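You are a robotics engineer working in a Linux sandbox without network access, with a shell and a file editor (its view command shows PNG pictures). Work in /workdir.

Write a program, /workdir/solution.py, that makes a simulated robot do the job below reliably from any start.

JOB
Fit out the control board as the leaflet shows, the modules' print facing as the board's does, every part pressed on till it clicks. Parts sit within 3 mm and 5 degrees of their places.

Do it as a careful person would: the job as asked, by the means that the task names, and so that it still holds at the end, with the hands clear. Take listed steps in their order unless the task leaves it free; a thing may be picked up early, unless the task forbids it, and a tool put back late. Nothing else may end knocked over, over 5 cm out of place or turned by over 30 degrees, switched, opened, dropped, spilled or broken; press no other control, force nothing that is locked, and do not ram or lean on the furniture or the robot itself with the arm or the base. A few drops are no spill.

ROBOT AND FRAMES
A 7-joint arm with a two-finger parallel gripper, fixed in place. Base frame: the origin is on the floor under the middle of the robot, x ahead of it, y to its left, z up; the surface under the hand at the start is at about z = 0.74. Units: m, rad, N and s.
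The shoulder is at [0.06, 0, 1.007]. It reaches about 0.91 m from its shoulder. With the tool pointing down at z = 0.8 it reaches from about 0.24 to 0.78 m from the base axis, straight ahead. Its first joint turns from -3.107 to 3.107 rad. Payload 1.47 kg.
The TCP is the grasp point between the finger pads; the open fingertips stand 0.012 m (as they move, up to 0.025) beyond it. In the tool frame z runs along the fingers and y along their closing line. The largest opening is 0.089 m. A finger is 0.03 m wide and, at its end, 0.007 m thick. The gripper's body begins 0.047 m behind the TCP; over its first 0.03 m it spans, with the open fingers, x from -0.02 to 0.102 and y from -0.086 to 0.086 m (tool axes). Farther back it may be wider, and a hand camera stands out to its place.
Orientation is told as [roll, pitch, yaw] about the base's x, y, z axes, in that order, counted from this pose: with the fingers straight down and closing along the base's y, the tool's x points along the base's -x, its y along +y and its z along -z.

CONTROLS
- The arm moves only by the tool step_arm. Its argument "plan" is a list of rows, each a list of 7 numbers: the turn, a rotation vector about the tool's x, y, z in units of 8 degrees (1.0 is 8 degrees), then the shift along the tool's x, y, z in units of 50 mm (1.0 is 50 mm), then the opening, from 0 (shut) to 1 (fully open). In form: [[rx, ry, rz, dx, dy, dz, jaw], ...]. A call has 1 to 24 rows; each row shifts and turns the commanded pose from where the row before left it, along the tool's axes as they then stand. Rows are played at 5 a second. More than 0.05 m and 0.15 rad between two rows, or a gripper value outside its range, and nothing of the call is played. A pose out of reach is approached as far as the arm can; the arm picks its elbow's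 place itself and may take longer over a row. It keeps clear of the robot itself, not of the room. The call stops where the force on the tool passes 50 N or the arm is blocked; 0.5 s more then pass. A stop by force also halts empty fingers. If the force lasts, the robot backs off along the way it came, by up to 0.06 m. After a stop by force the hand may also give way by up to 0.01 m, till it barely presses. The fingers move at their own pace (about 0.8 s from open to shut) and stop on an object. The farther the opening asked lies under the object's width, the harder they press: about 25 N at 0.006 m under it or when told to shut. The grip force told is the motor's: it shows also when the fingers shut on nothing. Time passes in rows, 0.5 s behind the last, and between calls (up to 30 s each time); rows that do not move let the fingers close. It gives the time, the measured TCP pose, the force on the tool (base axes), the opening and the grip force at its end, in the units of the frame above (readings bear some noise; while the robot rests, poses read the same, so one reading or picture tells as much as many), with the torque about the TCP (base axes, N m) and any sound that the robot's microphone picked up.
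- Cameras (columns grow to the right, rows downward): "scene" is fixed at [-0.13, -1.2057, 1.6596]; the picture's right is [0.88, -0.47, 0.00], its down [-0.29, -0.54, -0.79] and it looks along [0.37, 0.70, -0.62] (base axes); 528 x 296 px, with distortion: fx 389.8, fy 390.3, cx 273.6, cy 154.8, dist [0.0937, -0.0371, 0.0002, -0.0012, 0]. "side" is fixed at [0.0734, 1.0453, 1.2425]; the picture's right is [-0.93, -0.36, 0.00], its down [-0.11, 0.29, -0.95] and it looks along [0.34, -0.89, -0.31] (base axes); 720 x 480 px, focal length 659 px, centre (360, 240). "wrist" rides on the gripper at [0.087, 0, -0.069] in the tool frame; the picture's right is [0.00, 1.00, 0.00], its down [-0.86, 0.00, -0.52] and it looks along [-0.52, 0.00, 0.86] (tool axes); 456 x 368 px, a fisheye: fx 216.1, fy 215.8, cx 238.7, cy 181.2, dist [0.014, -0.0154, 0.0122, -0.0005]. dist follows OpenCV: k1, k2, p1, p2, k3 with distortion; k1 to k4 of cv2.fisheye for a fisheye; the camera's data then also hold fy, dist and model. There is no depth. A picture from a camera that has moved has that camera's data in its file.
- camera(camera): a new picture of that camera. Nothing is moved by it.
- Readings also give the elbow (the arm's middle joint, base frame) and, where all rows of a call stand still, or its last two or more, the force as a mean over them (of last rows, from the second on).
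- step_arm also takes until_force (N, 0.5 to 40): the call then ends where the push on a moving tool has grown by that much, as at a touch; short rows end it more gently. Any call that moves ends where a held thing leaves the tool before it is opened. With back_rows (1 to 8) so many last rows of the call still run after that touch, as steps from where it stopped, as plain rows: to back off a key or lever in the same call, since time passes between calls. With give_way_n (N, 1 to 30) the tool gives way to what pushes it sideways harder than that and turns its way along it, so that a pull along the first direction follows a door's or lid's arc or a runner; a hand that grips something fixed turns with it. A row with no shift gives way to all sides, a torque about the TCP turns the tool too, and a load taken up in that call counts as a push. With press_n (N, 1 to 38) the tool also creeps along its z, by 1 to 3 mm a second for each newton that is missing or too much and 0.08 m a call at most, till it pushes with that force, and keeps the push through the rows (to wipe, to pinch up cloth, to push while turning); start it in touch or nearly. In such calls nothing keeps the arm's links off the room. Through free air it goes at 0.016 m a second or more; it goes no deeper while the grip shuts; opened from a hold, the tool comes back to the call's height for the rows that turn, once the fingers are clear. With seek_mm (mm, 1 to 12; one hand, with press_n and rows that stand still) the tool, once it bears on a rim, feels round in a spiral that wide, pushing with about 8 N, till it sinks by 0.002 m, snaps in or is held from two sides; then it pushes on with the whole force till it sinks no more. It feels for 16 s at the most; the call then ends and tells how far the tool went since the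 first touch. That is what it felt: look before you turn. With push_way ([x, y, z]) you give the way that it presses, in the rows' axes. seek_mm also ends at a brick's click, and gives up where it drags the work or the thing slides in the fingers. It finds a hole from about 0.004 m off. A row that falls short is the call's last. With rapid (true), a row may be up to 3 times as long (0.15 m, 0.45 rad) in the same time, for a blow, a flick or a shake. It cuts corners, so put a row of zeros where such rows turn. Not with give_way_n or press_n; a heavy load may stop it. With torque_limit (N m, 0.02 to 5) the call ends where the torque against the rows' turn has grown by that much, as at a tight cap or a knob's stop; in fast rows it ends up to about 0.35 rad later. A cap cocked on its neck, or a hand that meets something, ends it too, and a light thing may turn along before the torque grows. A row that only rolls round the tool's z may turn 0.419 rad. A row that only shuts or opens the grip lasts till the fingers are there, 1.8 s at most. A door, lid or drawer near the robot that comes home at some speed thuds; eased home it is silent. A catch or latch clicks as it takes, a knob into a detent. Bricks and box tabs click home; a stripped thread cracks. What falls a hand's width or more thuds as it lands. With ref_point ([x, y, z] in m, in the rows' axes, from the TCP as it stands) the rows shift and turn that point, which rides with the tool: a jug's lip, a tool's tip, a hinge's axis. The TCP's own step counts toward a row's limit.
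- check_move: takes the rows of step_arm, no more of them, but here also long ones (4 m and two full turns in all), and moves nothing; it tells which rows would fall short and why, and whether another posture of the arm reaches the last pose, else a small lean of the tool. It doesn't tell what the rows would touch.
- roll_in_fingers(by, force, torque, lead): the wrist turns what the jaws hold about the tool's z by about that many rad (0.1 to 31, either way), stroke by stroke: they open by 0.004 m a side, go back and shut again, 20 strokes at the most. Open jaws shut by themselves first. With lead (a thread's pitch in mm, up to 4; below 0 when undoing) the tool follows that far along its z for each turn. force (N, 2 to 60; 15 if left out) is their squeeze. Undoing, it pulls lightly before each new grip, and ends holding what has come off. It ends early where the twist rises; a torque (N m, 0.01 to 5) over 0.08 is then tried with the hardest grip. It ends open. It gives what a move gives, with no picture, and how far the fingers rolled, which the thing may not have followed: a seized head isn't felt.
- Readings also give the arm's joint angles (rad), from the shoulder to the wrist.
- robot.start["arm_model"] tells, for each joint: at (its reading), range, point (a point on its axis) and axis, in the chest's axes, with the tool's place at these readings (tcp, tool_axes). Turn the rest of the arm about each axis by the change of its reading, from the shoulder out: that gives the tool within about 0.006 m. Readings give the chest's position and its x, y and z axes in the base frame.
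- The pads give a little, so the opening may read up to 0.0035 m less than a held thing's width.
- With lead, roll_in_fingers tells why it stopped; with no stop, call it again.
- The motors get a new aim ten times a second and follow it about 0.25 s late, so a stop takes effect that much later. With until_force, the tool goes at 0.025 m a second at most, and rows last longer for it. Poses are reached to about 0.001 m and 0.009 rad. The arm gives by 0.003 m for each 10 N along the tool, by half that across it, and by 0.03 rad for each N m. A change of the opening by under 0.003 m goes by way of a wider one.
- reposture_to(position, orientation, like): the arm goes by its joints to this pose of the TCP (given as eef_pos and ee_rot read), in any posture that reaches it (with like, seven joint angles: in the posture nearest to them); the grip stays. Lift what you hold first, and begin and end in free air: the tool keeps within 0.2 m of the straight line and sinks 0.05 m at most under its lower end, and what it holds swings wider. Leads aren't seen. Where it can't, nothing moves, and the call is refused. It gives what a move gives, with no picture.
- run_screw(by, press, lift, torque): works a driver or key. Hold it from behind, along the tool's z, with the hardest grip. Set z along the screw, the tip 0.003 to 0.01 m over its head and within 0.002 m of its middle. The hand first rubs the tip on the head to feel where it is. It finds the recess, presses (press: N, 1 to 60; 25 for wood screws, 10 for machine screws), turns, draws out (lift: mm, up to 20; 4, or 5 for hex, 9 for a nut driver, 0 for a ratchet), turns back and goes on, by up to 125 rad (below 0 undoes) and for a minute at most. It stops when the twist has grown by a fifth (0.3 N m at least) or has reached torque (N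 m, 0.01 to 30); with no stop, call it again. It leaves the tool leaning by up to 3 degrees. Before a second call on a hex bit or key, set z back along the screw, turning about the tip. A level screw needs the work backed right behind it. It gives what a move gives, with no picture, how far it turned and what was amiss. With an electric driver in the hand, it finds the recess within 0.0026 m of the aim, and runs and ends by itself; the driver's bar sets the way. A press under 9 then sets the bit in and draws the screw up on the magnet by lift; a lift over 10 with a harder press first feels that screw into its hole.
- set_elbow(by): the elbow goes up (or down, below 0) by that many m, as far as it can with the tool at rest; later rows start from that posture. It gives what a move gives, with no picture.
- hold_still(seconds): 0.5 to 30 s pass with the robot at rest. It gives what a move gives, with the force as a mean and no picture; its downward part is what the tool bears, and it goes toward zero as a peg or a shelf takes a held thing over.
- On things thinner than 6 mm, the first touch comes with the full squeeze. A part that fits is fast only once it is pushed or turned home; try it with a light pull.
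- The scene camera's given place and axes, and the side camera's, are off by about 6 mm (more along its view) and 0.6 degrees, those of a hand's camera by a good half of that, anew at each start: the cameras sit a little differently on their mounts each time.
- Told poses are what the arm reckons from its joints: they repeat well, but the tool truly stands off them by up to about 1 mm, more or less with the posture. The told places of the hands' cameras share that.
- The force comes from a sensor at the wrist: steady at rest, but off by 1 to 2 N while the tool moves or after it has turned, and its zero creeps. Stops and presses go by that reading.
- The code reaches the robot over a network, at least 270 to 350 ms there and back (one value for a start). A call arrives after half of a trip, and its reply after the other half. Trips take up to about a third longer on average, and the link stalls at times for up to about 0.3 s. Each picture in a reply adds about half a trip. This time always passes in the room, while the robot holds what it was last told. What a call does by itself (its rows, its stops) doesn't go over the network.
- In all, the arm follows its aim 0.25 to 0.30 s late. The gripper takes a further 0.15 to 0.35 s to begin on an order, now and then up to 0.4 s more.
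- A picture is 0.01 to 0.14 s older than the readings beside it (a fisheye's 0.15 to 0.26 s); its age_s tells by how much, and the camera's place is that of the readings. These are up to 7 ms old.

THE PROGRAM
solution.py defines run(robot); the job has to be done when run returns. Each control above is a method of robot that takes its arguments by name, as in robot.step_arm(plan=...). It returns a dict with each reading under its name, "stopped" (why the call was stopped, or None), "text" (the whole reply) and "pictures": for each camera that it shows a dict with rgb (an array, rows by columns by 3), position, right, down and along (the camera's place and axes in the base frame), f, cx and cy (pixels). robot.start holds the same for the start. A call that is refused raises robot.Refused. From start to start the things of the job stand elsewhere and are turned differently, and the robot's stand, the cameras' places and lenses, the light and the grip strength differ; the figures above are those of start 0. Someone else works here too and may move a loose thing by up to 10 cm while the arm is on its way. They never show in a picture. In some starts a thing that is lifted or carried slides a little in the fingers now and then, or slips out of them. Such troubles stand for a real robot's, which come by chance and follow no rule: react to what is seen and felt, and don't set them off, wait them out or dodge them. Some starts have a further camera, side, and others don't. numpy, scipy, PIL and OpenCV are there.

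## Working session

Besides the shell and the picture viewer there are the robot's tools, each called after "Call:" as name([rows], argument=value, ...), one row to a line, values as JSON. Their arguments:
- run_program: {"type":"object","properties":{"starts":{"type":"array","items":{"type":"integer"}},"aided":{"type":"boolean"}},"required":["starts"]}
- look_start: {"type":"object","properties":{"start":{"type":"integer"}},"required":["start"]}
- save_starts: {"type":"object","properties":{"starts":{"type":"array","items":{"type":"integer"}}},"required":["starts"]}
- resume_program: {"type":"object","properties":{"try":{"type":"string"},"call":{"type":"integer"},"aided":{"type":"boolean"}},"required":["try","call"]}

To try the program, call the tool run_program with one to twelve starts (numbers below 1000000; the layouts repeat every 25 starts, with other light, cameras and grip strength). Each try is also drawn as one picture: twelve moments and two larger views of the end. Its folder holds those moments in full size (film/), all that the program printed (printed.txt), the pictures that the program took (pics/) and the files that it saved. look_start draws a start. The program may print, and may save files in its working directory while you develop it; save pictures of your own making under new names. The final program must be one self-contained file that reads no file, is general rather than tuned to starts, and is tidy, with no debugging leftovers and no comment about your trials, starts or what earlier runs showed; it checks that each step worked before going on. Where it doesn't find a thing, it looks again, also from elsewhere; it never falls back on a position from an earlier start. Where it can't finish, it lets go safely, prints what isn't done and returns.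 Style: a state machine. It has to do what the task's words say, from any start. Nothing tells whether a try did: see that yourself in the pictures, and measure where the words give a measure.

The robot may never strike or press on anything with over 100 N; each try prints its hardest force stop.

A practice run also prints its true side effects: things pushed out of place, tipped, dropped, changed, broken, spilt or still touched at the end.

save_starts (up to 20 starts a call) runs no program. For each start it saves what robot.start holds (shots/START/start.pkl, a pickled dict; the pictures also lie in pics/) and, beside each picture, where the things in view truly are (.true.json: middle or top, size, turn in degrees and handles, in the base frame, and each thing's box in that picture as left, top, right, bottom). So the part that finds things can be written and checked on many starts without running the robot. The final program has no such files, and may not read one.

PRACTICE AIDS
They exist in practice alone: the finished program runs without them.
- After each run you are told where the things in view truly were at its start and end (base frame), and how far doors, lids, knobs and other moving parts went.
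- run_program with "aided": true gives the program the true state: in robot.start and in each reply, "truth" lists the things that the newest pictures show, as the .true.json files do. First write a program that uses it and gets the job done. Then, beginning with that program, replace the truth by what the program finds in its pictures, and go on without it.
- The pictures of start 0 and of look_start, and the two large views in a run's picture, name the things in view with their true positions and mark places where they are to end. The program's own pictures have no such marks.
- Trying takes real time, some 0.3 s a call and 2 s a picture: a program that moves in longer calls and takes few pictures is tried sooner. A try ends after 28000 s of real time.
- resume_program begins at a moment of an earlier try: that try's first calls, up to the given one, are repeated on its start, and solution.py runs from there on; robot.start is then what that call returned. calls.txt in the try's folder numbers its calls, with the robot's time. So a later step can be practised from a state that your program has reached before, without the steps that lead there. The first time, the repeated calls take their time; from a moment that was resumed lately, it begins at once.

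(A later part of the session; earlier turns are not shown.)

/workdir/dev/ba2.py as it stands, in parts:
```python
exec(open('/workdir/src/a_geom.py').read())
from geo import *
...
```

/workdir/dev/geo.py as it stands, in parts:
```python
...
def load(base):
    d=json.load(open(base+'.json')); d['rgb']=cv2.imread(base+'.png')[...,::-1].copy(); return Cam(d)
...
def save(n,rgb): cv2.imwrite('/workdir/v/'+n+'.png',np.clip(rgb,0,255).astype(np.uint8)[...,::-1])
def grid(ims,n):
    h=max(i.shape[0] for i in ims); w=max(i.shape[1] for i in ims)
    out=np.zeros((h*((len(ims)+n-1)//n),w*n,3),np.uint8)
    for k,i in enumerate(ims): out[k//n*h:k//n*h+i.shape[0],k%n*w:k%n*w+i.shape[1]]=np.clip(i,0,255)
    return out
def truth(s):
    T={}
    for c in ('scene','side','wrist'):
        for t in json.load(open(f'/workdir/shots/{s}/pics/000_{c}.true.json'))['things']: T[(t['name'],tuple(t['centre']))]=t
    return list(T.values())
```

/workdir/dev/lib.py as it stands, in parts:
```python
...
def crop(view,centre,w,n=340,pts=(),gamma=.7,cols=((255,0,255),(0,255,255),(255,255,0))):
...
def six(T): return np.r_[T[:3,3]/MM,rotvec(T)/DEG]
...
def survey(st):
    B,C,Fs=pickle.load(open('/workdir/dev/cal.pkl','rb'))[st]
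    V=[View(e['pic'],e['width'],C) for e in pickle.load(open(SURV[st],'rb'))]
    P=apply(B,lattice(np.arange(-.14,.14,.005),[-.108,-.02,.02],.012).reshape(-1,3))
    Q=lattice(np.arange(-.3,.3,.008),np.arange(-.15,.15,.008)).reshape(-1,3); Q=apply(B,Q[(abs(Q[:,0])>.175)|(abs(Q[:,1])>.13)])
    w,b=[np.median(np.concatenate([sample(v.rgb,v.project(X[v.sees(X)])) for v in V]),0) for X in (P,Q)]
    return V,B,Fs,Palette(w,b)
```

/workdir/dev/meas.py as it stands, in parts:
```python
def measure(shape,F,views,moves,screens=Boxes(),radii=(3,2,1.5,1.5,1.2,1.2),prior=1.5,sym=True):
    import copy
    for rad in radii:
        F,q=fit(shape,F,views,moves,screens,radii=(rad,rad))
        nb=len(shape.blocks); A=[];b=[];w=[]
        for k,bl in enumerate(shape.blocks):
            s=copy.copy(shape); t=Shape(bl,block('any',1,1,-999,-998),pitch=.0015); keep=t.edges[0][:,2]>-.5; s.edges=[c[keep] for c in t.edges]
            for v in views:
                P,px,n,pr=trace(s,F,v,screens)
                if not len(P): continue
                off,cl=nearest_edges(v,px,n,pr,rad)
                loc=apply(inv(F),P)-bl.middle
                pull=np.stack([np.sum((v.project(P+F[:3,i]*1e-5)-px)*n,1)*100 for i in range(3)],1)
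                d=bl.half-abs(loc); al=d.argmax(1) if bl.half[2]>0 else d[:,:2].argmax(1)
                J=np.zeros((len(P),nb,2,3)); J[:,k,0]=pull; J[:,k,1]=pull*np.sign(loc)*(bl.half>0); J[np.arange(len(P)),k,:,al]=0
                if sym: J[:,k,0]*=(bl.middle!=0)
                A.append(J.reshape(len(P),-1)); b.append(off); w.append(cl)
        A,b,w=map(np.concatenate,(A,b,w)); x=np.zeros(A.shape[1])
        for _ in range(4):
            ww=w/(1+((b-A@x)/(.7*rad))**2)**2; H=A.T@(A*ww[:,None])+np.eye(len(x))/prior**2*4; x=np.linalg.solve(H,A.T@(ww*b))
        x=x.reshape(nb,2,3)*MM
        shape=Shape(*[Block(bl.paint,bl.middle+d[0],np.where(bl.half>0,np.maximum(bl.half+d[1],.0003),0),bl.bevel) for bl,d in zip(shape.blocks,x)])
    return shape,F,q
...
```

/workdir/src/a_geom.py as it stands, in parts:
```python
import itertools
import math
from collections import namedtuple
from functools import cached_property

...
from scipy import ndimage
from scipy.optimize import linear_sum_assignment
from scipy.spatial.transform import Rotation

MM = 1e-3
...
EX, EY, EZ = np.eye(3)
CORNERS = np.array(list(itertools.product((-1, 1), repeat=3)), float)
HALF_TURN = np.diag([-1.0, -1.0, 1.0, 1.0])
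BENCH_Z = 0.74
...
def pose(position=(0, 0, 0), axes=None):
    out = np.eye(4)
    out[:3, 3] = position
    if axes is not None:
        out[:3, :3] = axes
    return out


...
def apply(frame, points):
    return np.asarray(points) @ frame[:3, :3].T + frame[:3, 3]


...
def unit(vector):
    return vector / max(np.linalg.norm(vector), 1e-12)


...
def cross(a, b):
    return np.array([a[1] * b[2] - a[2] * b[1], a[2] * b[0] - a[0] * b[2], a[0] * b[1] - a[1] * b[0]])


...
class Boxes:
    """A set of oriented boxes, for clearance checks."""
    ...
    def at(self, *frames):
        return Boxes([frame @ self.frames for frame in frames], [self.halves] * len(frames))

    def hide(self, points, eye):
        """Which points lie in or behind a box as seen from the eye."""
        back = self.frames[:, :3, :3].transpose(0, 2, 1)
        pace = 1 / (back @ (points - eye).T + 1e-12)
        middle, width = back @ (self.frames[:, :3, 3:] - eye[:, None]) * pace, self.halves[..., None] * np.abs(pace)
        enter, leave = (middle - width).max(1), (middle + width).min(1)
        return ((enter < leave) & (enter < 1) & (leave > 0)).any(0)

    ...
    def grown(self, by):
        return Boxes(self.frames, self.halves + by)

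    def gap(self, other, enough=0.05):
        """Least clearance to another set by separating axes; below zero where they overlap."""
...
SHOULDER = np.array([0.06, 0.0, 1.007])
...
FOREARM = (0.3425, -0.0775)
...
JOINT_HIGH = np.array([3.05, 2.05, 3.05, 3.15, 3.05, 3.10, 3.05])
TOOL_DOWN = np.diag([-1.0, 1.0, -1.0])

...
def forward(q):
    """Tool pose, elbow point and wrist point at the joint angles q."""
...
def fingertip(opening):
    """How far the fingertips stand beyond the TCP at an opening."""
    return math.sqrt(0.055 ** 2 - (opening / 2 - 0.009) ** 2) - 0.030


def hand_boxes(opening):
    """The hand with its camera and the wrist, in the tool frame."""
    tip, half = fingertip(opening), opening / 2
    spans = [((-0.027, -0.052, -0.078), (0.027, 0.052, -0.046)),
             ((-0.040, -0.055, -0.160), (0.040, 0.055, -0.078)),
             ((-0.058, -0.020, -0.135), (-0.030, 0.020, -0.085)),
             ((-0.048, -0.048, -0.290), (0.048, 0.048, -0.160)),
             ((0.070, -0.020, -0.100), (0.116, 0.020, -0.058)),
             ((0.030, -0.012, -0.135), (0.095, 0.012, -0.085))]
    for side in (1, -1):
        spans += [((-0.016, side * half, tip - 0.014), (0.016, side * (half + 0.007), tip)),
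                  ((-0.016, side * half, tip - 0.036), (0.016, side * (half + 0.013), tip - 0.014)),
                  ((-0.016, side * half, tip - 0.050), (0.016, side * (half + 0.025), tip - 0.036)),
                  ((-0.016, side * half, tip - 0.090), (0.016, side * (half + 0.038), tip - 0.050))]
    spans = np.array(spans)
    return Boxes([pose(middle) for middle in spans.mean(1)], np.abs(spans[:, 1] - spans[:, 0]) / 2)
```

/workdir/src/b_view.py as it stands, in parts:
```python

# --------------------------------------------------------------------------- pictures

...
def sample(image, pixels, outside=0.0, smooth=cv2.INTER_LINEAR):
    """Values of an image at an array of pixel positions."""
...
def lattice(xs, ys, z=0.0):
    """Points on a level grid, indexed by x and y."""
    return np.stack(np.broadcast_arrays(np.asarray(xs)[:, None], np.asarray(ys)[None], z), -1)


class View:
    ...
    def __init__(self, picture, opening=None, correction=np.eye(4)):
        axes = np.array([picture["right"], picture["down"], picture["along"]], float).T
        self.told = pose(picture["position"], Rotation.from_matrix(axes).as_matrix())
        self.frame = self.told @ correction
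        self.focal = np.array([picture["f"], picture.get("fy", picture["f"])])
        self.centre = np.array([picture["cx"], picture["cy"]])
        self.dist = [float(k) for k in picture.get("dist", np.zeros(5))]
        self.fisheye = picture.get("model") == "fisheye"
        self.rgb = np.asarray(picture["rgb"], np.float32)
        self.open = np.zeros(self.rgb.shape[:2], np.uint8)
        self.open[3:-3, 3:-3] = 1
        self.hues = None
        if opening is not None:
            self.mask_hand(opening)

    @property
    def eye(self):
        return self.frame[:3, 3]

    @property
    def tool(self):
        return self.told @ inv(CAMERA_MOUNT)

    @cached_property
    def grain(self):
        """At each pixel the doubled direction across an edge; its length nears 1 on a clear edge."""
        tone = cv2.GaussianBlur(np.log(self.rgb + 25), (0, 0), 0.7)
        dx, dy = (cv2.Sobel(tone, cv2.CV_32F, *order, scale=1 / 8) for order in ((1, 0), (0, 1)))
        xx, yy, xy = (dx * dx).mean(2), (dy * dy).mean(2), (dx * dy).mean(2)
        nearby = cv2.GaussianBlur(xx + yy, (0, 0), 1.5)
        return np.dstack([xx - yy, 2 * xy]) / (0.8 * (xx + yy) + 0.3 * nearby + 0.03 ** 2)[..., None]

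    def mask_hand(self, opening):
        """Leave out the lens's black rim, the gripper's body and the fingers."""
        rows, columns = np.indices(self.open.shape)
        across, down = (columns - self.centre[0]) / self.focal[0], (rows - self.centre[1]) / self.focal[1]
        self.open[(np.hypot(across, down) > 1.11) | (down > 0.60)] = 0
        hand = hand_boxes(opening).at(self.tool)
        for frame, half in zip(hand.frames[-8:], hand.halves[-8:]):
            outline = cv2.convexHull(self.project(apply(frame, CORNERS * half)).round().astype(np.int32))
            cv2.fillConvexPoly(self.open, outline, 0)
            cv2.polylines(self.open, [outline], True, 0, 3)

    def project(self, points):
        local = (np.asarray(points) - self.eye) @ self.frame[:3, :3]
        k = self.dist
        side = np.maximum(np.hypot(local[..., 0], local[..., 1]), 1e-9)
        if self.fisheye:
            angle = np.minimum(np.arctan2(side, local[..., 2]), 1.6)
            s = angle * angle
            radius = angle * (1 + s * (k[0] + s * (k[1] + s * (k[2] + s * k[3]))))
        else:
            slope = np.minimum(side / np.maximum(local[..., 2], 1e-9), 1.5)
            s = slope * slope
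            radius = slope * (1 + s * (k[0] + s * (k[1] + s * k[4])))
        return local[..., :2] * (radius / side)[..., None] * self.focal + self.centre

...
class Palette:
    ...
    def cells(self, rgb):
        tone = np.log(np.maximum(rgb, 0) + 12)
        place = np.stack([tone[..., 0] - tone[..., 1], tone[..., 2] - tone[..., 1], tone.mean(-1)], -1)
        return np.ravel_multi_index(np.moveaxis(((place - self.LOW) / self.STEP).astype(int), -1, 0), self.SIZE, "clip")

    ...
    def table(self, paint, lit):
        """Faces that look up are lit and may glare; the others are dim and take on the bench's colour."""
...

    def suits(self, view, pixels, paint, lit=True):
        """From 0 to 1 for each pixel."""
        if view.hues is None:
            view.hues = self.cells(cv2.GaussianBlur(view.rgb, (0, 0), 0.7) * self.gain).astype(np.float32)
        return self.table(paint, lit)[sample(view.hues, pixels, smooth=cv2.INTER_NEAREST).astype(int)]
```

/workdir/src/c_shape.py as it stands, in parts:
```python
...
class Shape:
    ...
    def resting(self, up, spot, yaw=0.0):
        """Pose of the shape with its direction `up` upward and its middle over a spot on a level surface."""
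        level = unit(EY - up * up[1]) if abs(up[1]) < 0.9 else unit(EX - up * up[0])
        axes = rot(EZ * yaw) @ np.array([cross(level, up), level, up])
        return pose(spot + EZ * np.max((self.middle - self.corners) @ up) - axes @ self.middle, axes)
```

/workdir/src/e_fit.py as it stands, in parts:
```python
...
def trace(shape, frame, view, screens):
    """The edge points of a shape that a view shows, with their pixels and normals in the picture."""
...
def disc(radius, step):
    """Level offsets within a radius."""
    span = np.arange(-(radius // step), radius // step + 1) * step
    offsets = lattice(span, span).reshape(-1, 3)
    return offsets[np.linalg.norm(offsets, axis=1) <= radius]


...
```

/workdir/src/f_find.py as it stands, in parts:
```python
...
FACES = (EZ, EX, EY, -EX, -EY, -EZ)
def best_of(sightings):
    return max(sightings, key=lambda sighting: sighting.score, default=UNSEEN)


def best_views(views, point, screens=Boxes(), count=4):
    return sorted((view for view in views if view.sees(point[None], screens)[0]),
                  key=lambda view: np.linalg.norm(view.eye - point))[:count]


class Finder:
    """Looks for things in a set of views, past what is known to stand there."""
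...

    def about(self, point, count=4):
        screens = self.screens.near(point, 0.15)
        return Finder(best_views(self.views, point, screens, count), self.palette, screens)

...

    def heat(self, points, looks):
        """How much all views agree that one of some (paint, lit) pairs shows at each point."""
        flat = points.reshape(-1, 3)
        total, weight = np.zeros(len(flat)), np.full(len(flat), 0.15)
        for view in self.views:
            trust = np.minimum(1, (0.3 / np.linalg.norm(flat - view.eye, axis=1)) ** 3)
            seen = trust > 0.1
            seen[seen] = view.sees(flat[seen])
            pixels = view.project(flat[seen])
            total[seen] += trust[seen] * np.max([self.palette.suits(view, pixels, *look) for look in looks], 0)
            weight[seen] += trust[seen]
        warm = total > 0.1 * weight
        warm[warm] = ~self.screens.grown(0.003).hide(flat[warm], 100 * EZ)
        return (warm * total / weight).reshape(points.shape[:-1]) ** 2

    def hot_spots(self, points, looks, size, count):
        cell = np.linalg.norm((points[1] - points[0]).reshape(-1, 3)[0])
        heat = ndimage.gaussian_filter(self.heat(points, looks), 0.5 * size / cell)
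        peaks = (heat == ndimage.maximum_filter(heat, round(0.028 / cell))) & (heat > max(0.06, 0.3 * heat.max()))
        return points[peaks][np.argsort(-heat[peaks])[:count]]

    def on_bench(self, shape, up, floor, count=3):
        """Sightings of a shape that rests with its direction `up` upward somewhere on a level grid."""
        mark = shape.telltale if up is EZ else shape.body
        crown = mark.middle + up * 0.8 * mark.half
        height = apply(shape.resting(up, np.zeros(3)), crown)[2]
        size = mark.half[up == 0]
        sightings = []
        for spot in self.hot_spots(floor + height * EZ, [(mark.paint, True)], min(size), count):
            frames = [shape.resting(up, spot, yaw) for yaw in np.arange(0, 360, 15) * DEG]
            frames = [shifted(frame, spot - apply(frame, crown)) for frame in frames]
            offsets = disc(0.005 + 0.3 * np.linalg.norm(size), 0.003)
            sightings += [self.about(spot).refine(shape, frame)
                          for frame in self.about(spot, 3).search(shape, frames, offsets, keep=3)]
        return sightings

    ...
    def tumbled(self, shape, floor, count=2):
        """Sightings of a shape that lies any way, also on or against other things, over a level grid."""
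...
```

View /workdir/start0/pics/000_scene.png

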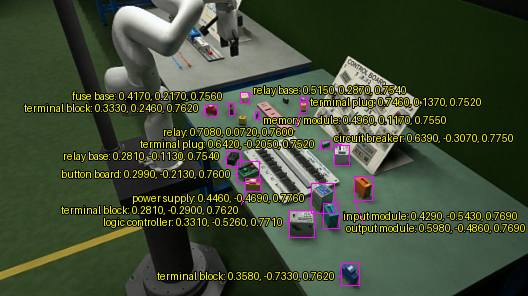

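```bash
cd /workdir/dev; pkill -f t_find.py; export OMP_NUM_THREADS=1; cat > t4.py <<'E'
exec(open('/workdir/dev/lib.py').read())
st=11
V,B,Fs,pal=survey(st); th=truth(st)
floor=apply(B,lattice(np.arange(-.7,.7,.004),np.arange(-.26,.45,.004)))
F,G,_=pickle.load(open(f'/workdir/dev/det/{st}.pkl','rb'))
scr=BOARD.boxes.at(B)+STRIP.boxes.at(G)+LEAFLET_STAND.at(F)
f=Finder(V,pal,scr)
for i in (0,5,9,11,1):
    s=KIT[i].shape; t=time.time()
    mark=s.telltale; up=EZ
    crown = mark.middle + up * 0.8 * mark.half
    height = apply(s.resting(up, np.zeros(3)), crown)[2]
    hs=f.hot_spots(floor+height*EZ,[(mark.paint,True)],min(mark.half[:2]),5)
    print(i,th[i]['centre'],th[i]['yaw'],hs,time.time()-t)
    t=time.time()
    for g in f.on_bench(s,EZ,floor,2): print('   ',g.score,six(g.frame),s.boxes.at(g.frame).gap(scr))
    print(time.time()-t)
E
python t4.py
```

```text
0 [0.369, 0.358, 0.775] 150.0 [[0.47 0.31 0.78]
 [0.4  0.26 0.78]
 [0.54 0.12 0.78]
 [0.48 0.18 0.78]
 [0.61 0.15 0.78]] 0.20996832847595215
    0.0 [484.46 315.67 739.93   0.     0.   -44.87] -0.016311749477663146
    0.0 [484.45 315.62 739.93   0.     0.   135.16] -0.016311765887929004
    0.0 [482.24 309.49 739.93   0.     0.   150.33] -0.01631564884763523
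    0.0 [ 397.15  264.73  739.93   -0.     -0.   -136.13] -0.010398179601936206
    0.0 [399.93 268.05 739.93   0.     0.    44.35] -0.013908046418315683
    0.0 [394.13 257.44 739.93   0.     0.   -44.49] -0.00962821920586783
0.4661574363708496
5 [0.274, 0.437, 0.762] -32.0 [[0.37 0.56 0.77]
 [0.35 0.59 0.77]
 [0.32 0.61 0.77]
 [0.42 0.53 0.77]
 [0.28 0.45 0.77]] 0.06406378746032715
    0.0 [370.64 569.53 739.8    0.     0.   -47.14] -0.00849682316813911
    0.0 [374.26 565.51 739.8    0.     0.   -31.9 ] -0.00849682316813911
    0.0 [385.24 557.03 739.8    0.     0.   126.61] -0.00849682316813911
    0.0 [341.44 598.26 739.78   0.     0.   -46.1 ] -0.008516319583413767
    0.0 [341.28 598.4  739.78   0.     0.   134.49] -0.008516319583413767
    0.0 [342.13 598.99 739.78   0.     0.   128.16] -0.008516319583413767
0.35895347595214844
9 [0.285, 0.331, 0.754] -151.0 [[0.5  0.36 0.76]
 [0.53 0.32 0.76]
 [0.49 0.21 0.76]
 [0.52 0.19 0.76]
 [0.56 0.3  0.76]] 0.06237339973449707
    0.0 [490.45 365.9  739.91   0.     0.    50.48] -0.01391063150485678
    0.0 [ 489.31  359.75  739.91   -0.     -0.   -135.27] -0.013912200393957531
    0.0 [ 502.51  356.65  739.91   -0.     -0.   -148.85] -0.013915642772320396
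    0.0 [ 527.41  320.82  739.93   -0.     -0.   -134.75] -0.01391336786234829
    0.0 [530.68 317.82 739.93   0.     0.    44.65] -0.013915323606515682
    0.0 [ 524.92  324.01  739.93   -0.     -0.   -149.1 ] -0.013910527623664713
0.32068586349487305
11 [0.905, -0.024, 0.76] -106.0 [[0.37 0.56 0.78]
 [0.33 0.59 0.78]
 [0.38 0.55 0.78]
 [0.35 0.58 0.78]
 [0.42 0.51 0.78]] 0.06178784370422363
    0.0 [353.9  574.13 739.8    0.     0.   -45.05] -0.008497954682777656
    0.0 [364.99 577.73 739.8    0.     0.   -48.02] -0.008497954682777656
    0.0 [ 382.4   565.47  739.8    -0.     -0.   -120.26] -0.008497954682777656
    0.0 [345.54 581.7  739.77   0.     0.   135.04] -0.008522209186782884
    0.0 [330.1  604.89 739.77   0.     0.   -59.36] -0.008522209186782884
    0.0 [349.13 587.5  739.77   0.     0.   145.45] -0.008522209186782884
0.4626326560974121
1 [0.408, 0.123, 0.776] -16.0 [[0.41 0.12 0.81]] 0.06676292419433594
    0.7624398180812777 [408.61 121.87 740.     0.     0.   -15.95] 0.02696206427708711
    0.7622215032248844 [408.61 121.89 740.     0.     0.   -15.9 ] 0.0269433797906658
    0.6086833905734711 [407.67 120.5  740.     0.     0.   -23.76] 0.029996254684149015
0.34983229637145996
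```

```bash
cd /workdir; export OMP_NUM_THREADS=1; python - <<'E'
import re,pickle,numpy as np
p='src/b_view.py'; s=open(p).read()
s=s.replace('''        self.open = np.zeros(self.rgb.shape[:2], np.uint8)
        self.open[3:-3, 3:-3] = 1
        self.hues = None
''','''        self.field = self.open = np.zeros(self.rgb.shape[:2], np.uint8)
        self.field[3:-3, 3:-3] = 1
        self.hues = None
''')
a=s.index('    def mask_hand'); b=s.index('    def project')
s=s[:a]+'''    def mask_hand(self, opening):
        """Leave out the lens's black rim, the gripper's body and the fingers."""
        rows, columns = np.indices(self.field.shape)
        across, down = (columns - self.centre[0]) / self.focal[0], (rows - self.centre[1]) / self.focal[1]
        self.field[(np.hypot(across, down) > 1.11) | (down > 0.60)] = 0
        self.open = self.field * (self.silhouettes(fingers(opening).grown(MM).at(self.tool)) == 0)

    def with_fingers(self):
        """The same view with the fingers left in, to see a thing between them."""
        view = copy.copy(self)
        view.open = self.field
        return view

    def silhouettes(self, boxes):
        """For each pixel the number of the highest box that covers it, counted from 1."""
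        numbers = np.zeros(self.field.shape, np.uint8)
        for k in np.argsort(boxes.frames[:, 2, 3]):
            outline = self.project(apply(boxes.frames[k], WIRE_CUBE * boxes.halves[k]))
            cv2.fillConvexPoly(numbers, cv2.convexHull(outline.round().astype(np.int32)), int(k) + 1)
        return numbers

'''+s[b:]
a=s.index('    def suits')
s=s[:a]+'''    def hues(self, view):
        if view.hues is None:
            view.hues = self.cells(cv2.GaussianBlur(view.rgb, (0, 0), 0.7) * self.gain).astype(np.float32)
        return view.hues

    def suits(self, view, pixels, paint, lit=True):
        """From 0 to 1 for each pixel."""
        return self.table(paint, lit)[sample(self.hues(view), pixels, smooth=cv2.INTER_NEAREST).astype(int)]

    def stands_out(self, view, looks, backdrop):
        """Image of how well one of some (paint, lit) pairs suits, damped on backdrops that have that colour anyway."""
        suits = np.max([self.table(*look) for look in looks], 0)[self.hues(view).astype(int)]
        usual = np.bincount(backdrop.ravel(), (suits * view.open).ravel()) / (
            np.bincount(backdrop.ravel(), view.open.ravel()) + 1)
        return suits * np.r_[1, np.clip(1 - 2 * usual[1:], 0.25, 1)].astype(np.float32)[backdrop]
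'''
open(p,'w').write(s)

p='src/a_geom.py'; s=open(p).read()
s=s.replace('import itertools\n','import copy\nimport itertools\n').replace('from functools import cached_property','from functools import cached_property, lru_cache').replace('from scipy.optimize import linear_sum_assignment\n','')
s=s.replace('HALF_TURN =','WIRE_CUBE = np.array([p for p in itertools.product(np.linspace(-1, 1, 7), repeat=3) if np.sum(np.abs(p) == 1) > 1])\nHALF_TURN =')
a=s.index('def hand_boxes')
s=s[:a]+'''def spanned(spans):
    spans = np.array(spans)
    return Boxes([pose(middle) for middle in spans.mean(1)], np.abs(spans[:, 1] - spans[:, 0]) / 2)


@lru_cache(64)
def fingers(opening):
    """Both fingers with their knuckles, in the tool frame."""
    tip, half = fingertip(opening), opening / 2
    return spanned([((-0.0155, side * half, tip - back), (0.0155, side * (half + thick), tip - front))
                    for side in (1, -1) for front, back, thick in FINGER_STEPS])


@lru_cache(64)
def hand(opening):
    """The hand with its fingers, its camera and the wrist, in the tool frame."""
    return fingers(opening) + spanned([((-0.027, -0.052, -0.078), (0.027, 0.052, -0.046)),
                                       ((-0.040, -0.055, -0.160), (0.040, 0.055, -0.078)),
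                                       ((-0.058, -0.020, -0.135), (-0.030, 0.020, -0.085)),
                                       ((-0.048, -0.048, -0.290), (0.048, 0.048, -0.160)),
                                       ((0.070, -0.020, -0.100), (0.116, 0.020, -0.058)),
                                       ((0.030, -0.012, -0.135), (0.095, 0.012, -0.085))])


def forearm(q):
    """A box round the forearm at the joint angles q."""
    _, elbow, wrist = forward(q)
    along = unit(wrist - elbow)
    side = unit(cross(along, elbow - SHOULDER))
    return Boxes([pose((elbow + wrist) / 2, np.array([along, side, cross(along, side)]).T)],
                 [[math.hypot(*FOREARM) / 2 + 0.04, 0.065, 0.06]])
'''
s=s.replace('TOOL_DOWN = np','FINGER_STEPS = ((0.0, 0.014, 0.007), (0.014, 0.036, 0.013), (0.036, 0.050, 0.025), (0.050, 0.090, 0.038))\nTOOL_DOWN = np')
open(p,'w').write(s)

p='src/f_find.py'; s=open(p).read()
s=s.replace('''    def about(self''','''    @cached_property
    def backdrops(self):
        return [view.silhouettes(self.screens.grown(MM)) for view in self.views]

    def about(self''')
a=s.index('    def heat'); b=s.index('        peaks = ')
s=s[:a]+'''    def heat(self, points, looks):
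        """How much all views agree that one of some (paint, lit) pairs shows at each point."""
        flat = points.reshape(-1, 3)
        total, weight = np.zeros(len(flat)), np.full(len(flat), 0.15)
        for view, backdrop in zip(self.views, self.backdrops):
            trust = np.minimum(1, (0.3 / np.linalg.norm(flat - view.eye, axis=1)) ** 3)
            near = trust > 0.1
            pixels = view.project(flat[near])
            trust = trust[near] * sample(view.open, pixels, smooth=cv2.INTER_NEAREST)
            total[near] += trust * sample(self.palette.stands_out(view, looks, backdrop), pixels)
            weight[near] += trust
        return (total / weight).reshape(points.shape[:-1]) ** 2

    def hot_spots(self, points, looks, size, count, depth=0.0):
        """Where on a grid a patch of some size has these looks, with nothing known at a depth under it."""
        cell = np.linalg.norm((points[1] - points[0]).reshape(-1, 3)[0])
        heat = self.heat(points, looks)
        warm = heat > 0.03
        warm[warm] = ~self.screens.grown(0.003).hide(points[warm] - depth * EZ, 100 * EZ)
        heat = ndimage.gaussian_filter(heat * warm, 0.5 * size / cell)
'''+s[b:]
s=s.replace("min(size), count):","min(size), count, height):")
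open(p,'w').write(s)
d=pickle.load(open('shots/0/start.pkl','rb')); print([ (k,v) for k,v in d.items() if k not in('pictures','text','arm_model')]); print(d['arm_model'])
E
cd dev; timeout 500 python t_find.py 2 4 6 8 15 16 19 > /tmp/o1 & timeout 500 python t_find.py 0 3 5 14 18 23 24 > /tmp/o2; wait; cat /tmp/o1 /tmp/o2
```

```text
[('stopped', None), ('clock', 0.0), ('eef_pos', [0.4023, 0.1452, 1.0687]), ('ee_rot', [0.0, 0.0, -0.002]), ('force', [0.0, 0.0, 0.0]), ('wrist_torque', [0.0, 0.0, 0.0]), ('width', 0.0888), ('grasp_force', 0.0), ('joint angles', [1.271, -0.497, -0.675, 2.1, -0.305, 1.449, -2.447]), ('elbow', [0.0611, -0.1091, 1.2839]), ('chest position', [0.0001, 0.0, 1.007]), ('chest axes', [[1.0, -0.0004, 0.0], [0.0004, 1.0, 0.0], [0.0, 0.0, 1.0]])]
{'at': [1.2699, -0.49672, -0.67597, 2.09963, -0.30561, 1.44775, -2.44625], 'range': [[-3.05433, 3.05433], [-2.02458, 2.05949], [-3.05433, 3.05433], [-0.05236, 3.15905], [-3.05433, 3.05433], [-1.65806, 3.10669], [-3.05433, 3.05433]], 'point': [[0.06, 0.0, 0.0], [0.06, 0.0, 0.0], [0.0186, -0.1334, 0.2576], [0.0607, -0.1087, 0.2771], [0.3437, 0.0967, 0.3085], [0.3437, 0.0967, 0.3085], [0.4021, 0.1454, 0.2115]], 'axis': [[0.0, 0.0, 1.0], [-0.9551, 0.2964, 0.0], [-0.1412, -0.4551, 0.8792], [-0.5821, 0.7565, 0.2981], [0.7626, 0.6351, -0.1226], [-0.64, 0.7684, -0.0004], [0.0003, -0.0003, -1.0]], 'slides': [False, False, False, False, False, False, False], 'tcp': [0.4022, 0.1453, 0.0617], 'tool_axes': [[-1.0, 0.0008, -0.0003], [0.0008, 1.0, -0.0003], [0.0003, -0.0003, -1.0]]}
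    was 7 0.40060796192448017
    was 16 0.47118983198243886
 2 20.1s 0.86 0.97 83  79  75  83  83  70f 70  74Tf 86f 80f 84  66  83  81  76  73  36L33T? 80?
 4 12.6s 0.91 0.97 81  79  87  78  77  65  67  69f 80  83f 84f 65  75  72  71  68? 61L90 75?
 6 12.1s 0.92 0.93 78  73  75  82  69  68f 71  72  82f 84  86f 67  76  72L90 70(8d) 72? 70  74?
    was 16 0.4421544279322025
 8 15.9s 0.92 0.96 81  68  80  82  81  67  68  66f 80f 82  87f 61  77  75  70  64  33L7T? 77?
    was 11 0.578252579684977
15 20.0s 0.91 0.93 72  74  76  79  81  64f 70f 64  75f 76  80  56L3T 73  72  61  66  64? 69?
    was 6 0.43594301562370774
    was 7 0.46439071650508057
16 19.2s 0.90 0.92 79  65  78  80  78  66f 75T 63Tf 80  82f 86  65  81  79  70  65? 64  76?
    was 5 0.3723859670567109
    was 6 0.4279852011534653
    was 13 0.4973246014845237
19 20.1s 0.88 0.93 81  74  83  87  71  76T 82T 73f 83  85  87f 72  79  72L4T 66  69? 69  66L90?
    was 0 0.4841527561875539
    was 7 0.35728091537051415
 0 16.2s 0.87 0.97 53L106T? 76  81  79  78  75f 69f 48L23T? 82f 83  82f 68  83  74  73  65? 62  73?
    was 4 0.45590569147097637
    was 6 0.40548684159445525
 3 18.5s 0.88 0.96 74  74  75  72  67T 62f 67T 68  81  75  80  62  80  64  63  69? 64  75?
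    was 7 0.401186440896717
 5 13.5s 0.90 0.98 77  75  84  84  82  74  76f 72T 80  85  86  69  83  80  71  69? 68  82?
14 12.3s 0.87 0.95 78  73  80  82  76  67  62f 74  81  80  84f 69  77  72  66  72? 72  83?
18 12.6s 0.91 0.96 79  77  84  84  82  72f 77f 70f 83  87  85f 70  82  80  71L90 74  65? 82?
    was 7 0.34917564536180734
    was 16 0.5638049447577006
23 22.7s 0.92 0.97 71  77  83  80  67  69  70f 65T 78f 78  80f 60  76  69  65  62? 59L92T 73?
    was 1 0.5532372507780363
24 15.2s 0.90 0.96 72  69L146T? 77  77  74  64  66  63f 76f 69  82f 66  77  74  69  67  65? 80?
```

```bash
cd /workdir/dev; export OMP_NUM_THREADS=1; cat t_show.py; python t_show.py 0:t0 24:t1 24:1 2:t15 8:t15 23:16
```

```text
exec(open('/workdir/dev/lib.py').read())
ims=[]
for a in sys.argv[1:]:
    st,i=a.split(':'); st=int(st); V,B,Fs,pal=survey(st); F,G,R=pickle.load(open(f'det/{st}.pkl','rb'))
    c=np.array(truth(st)[int(i[1:])]['centre']) if i[0]=='t' else apply(R[int(i)][1],KIT[int(i)].shape.middle)
    print(a,apply(inv(B),c)*1000,apply(inv(F@inv(LEAFLET_LEAN)),c)*1000,truth(st)[int(i[1:])] if i[0]=='t' else '')
    vs=best_views(V,c,Boxes(),3)
    for v in (vs*3)[:3]:
        ims.append(crop(v,c,.12,300,[np.concatenate([trace(KIT[j].shape,R[j][1],v,Boxes())[0] for j in R])]))
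save('a',grid(ims,6))
0:t0 [ 57.19 188.86  35.13] [ 89.41 -55.59  35.14] {'name': 'circuit breaker', 'centre': [0.639, -0.307, 0.775], 'size': [0.036, 0.05, 0.07], 'yaw': -122.0, 'tilt': 0, 'foot_top_z': [0.74, 0.809], 'box': [64, 197, 88, 228]}
24:t1 [215.51  14.18  36.05] [ 185.17 -251.18   36.04] {'name': 'power supply', 'centre': [0.464, -0.166, 0.776], 'size': [0.046, 0.05, 0.072], 'yaw': 46.0, 'tilt': 0, 'foot_top_z': [0.74, 0.811], 'box': [33, 225, 64, 263]}
24:1 [  11.81 -242.82  109.92] [ -50.88 -478.84  109.91] 
2:t15 [-365.82 -123.93   19.77] [-402.69 -382.9    19.78] {'name': 'relay', 'centre': [0.183, 0.348, 0.76], 'size': [0.024, 0.03, 0.041], 'yaw': -124.0, 'tilt': 0, 'foot_top_z': [0.74, 0.781], 'box': [183, 66, 207, 89]}
8:t15 [-400.61  205.88   19.88] [-408.02 -106.2    19.87] {'name': 'relay', 'centre': [0.359, 0.711, 0.76], 'size': [0.024, 0.03, 0.041], 'yaw': -94.0, 'tilt': 0, 'foot_top_z': [0.74, 0.781], 'box': [377, 170, 396, 190]}
23:16 [-424.84   52.58   12.38] [-404.71 -291.05   12.39] 
```

View /workdir/v/a.png

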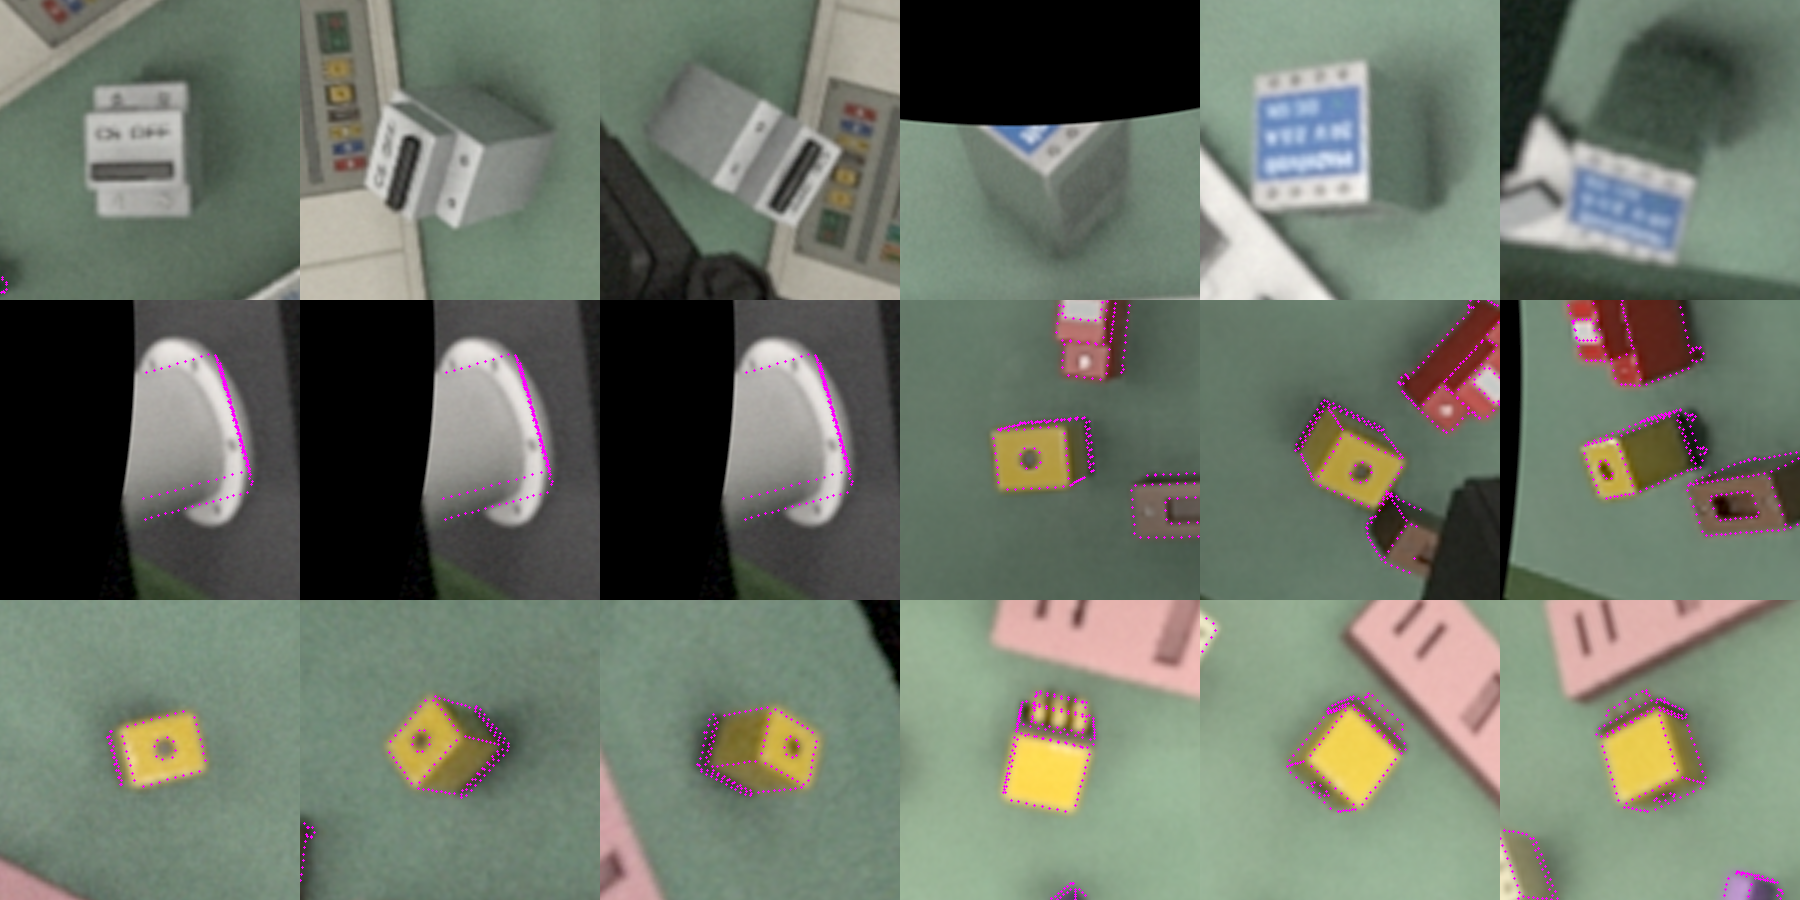

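```bash
cd /workdir; export OMP_NUM_THREADS=1; python - <<'E'
p='src/b_view.py'; s=open(p).read()
s=s.replace("def stands_out(self, view, looks, backdrop):","def stands_out(self, view, looks, backdrop, damping):").replace("np.clip(1 - 2 * usual[1:], 0.25, 1)]","1 - damping * np.minimum(2.5 * usual[1:], 1)]")
open(p,'w').write(s)
p='src/f_find.py'; s=open(p).read()
s=s.replace("def heat(self, points, looks):","def heat(self, points, looks, damping=0.0):").replace("looks, backdrop), pixels)","looks, backdrop, damping), pixels)")
s=s.replace("heat = self.heat(points, looks)\n","heat = self.heat(points, looks, 0.3 if depth else 0.7)\n")
s=s.replace("min(size), count, height):","np.mean(size), count, height):").replace("disc(0.005 + 0.3 * np","disc(0.005 + 0.45 * np")
s=s.replace('''        return points[peaks][np.argsort(-heat[peaks])[:count]]
''','''        spots = points[peaks][np.argsort(-heat[peaks])]
        return list(itertools.islice((spot for spot in spots if len(best_views(self.views, spot)) > 1), count))
''')
open(p,'w').write(s)
E
cd dev; cat > t4.py <<'E'
exec(open('/workdir/dev/lib.py').read())
ims=[]
for st in (2,8):
    V,B,Fs,pal=survey(st); th=truth(st)
    floor=apply(B,lattice(np.arange(-.7,.7,.004),np.arange(-.26,.45,.004)))
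    F,G,R=pickle.load(open(f'/workdir/dev/det/{st}.pkl','rb'))
    scr=BOARD.boxes.at(B)+STRIP.boxes.at(G)+LEAFLET_STAND.at(F)
    for i in R:
        if i!=16: scr=scr+KIT[i].shape.boxes.at(R[i][1])
    f=Finder(V,pal,scr); s=RELAY
    L=[x for up in FACES[:3] for x in f.on_bench(s,up,floor,2)]; g=best_of(L); c=apply(g.frame,s.middle)
    print([round(x.score,2) for x in L],c)
    t=time.time(); T=f.tumbled(s,floor[::2,::2]); print(time.time()-t,[(round(x.score,2),apply(x.frame,s.middle)) for x in T])
    vs=f.about(c).views; print([np.linalg.norm(v.eye-c) for v in vs])
    for v in (vs*4)[:4]: ims.append(crop(v,c,.12,300,[trace(s,g.frame,v,Boxes())[0]]))
save('a',grid(ims,4))
E
python t4.py
```

```text
[0.19, 0.19, 0.19, 0.23, 0.21, 0.24, 0.47, 0.42, 0.39, 0.14, 0.17, 0.15, 0.16, 0.16, 0.16, 0.35, 0.33, 0.32] [0.31 0.18 0.75]
2.1675782203674316 [(0.49, array([0.31, 0.18, 0.75])), (0.0, array([0.31, 0.17, 0.76])), (0.0, array([0.3 , 0.17, 0.75])), (0.43, array([0.3 , 0.17, 0.75])), (0.0, array([0.3 , 0.17, 0.75])), (0.38, array([0.31, 0.17, 0.75])), (0.0, array([-0.03,  0.41,  0.75])), (0.22, array([-0.04,  0.43,  0.76])), (0.26, array([-0.02,  0.41,  0.76])), (0.0, array([-0.03,  0.41,  0.76])), (0.22, array([-0.04,  0.42,  0.76])), (0.24, array([-0.04,  0.42,  0.76]))]
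[np.float64(0.28198709953781526), np.float64(0.3235758575132109)]
[0.43, 0.41, 0.44, 0.17, 0.17, 0.18, 0.31, 0.3, 0.3, 0.17, 0.17, 0.16, 0.33, 0.24, 0.31, 0.17, 0.16, 0.16] [0.3  0.56 0.76]
2.5659825801849365 [(0.6, array([0.29, 0.56, 0.76])), (0.6, array([0.3 , 0.56, 0.76])), (0.48, array([0.29, 0.56, 0.76])), (0.61, array([0.29, 0.56, 0.76])), (0.6, array([0.3 , 0.56, 0.76])), (0.51, array([0.3 , 0.56, 0.76])), (0.0, array([-0.06,  0.51,  0.75])), (0.24, array([-0.05,  0.51,  0.76])), (0.0, array([-0.07,  0.52,  0.74])), (0.0, array([-0.06,  0.51,  0.74])), (0.0, array([-0.06,  0.51,  0.74])), (0.0, array([-0.07,  0.52,  0.74]))]
[np.float64(0.3241249360194884), np.float64(0.32497690686785585), np.float64(0.33547476325459363), np.float64(0.35250822955069283)]
```

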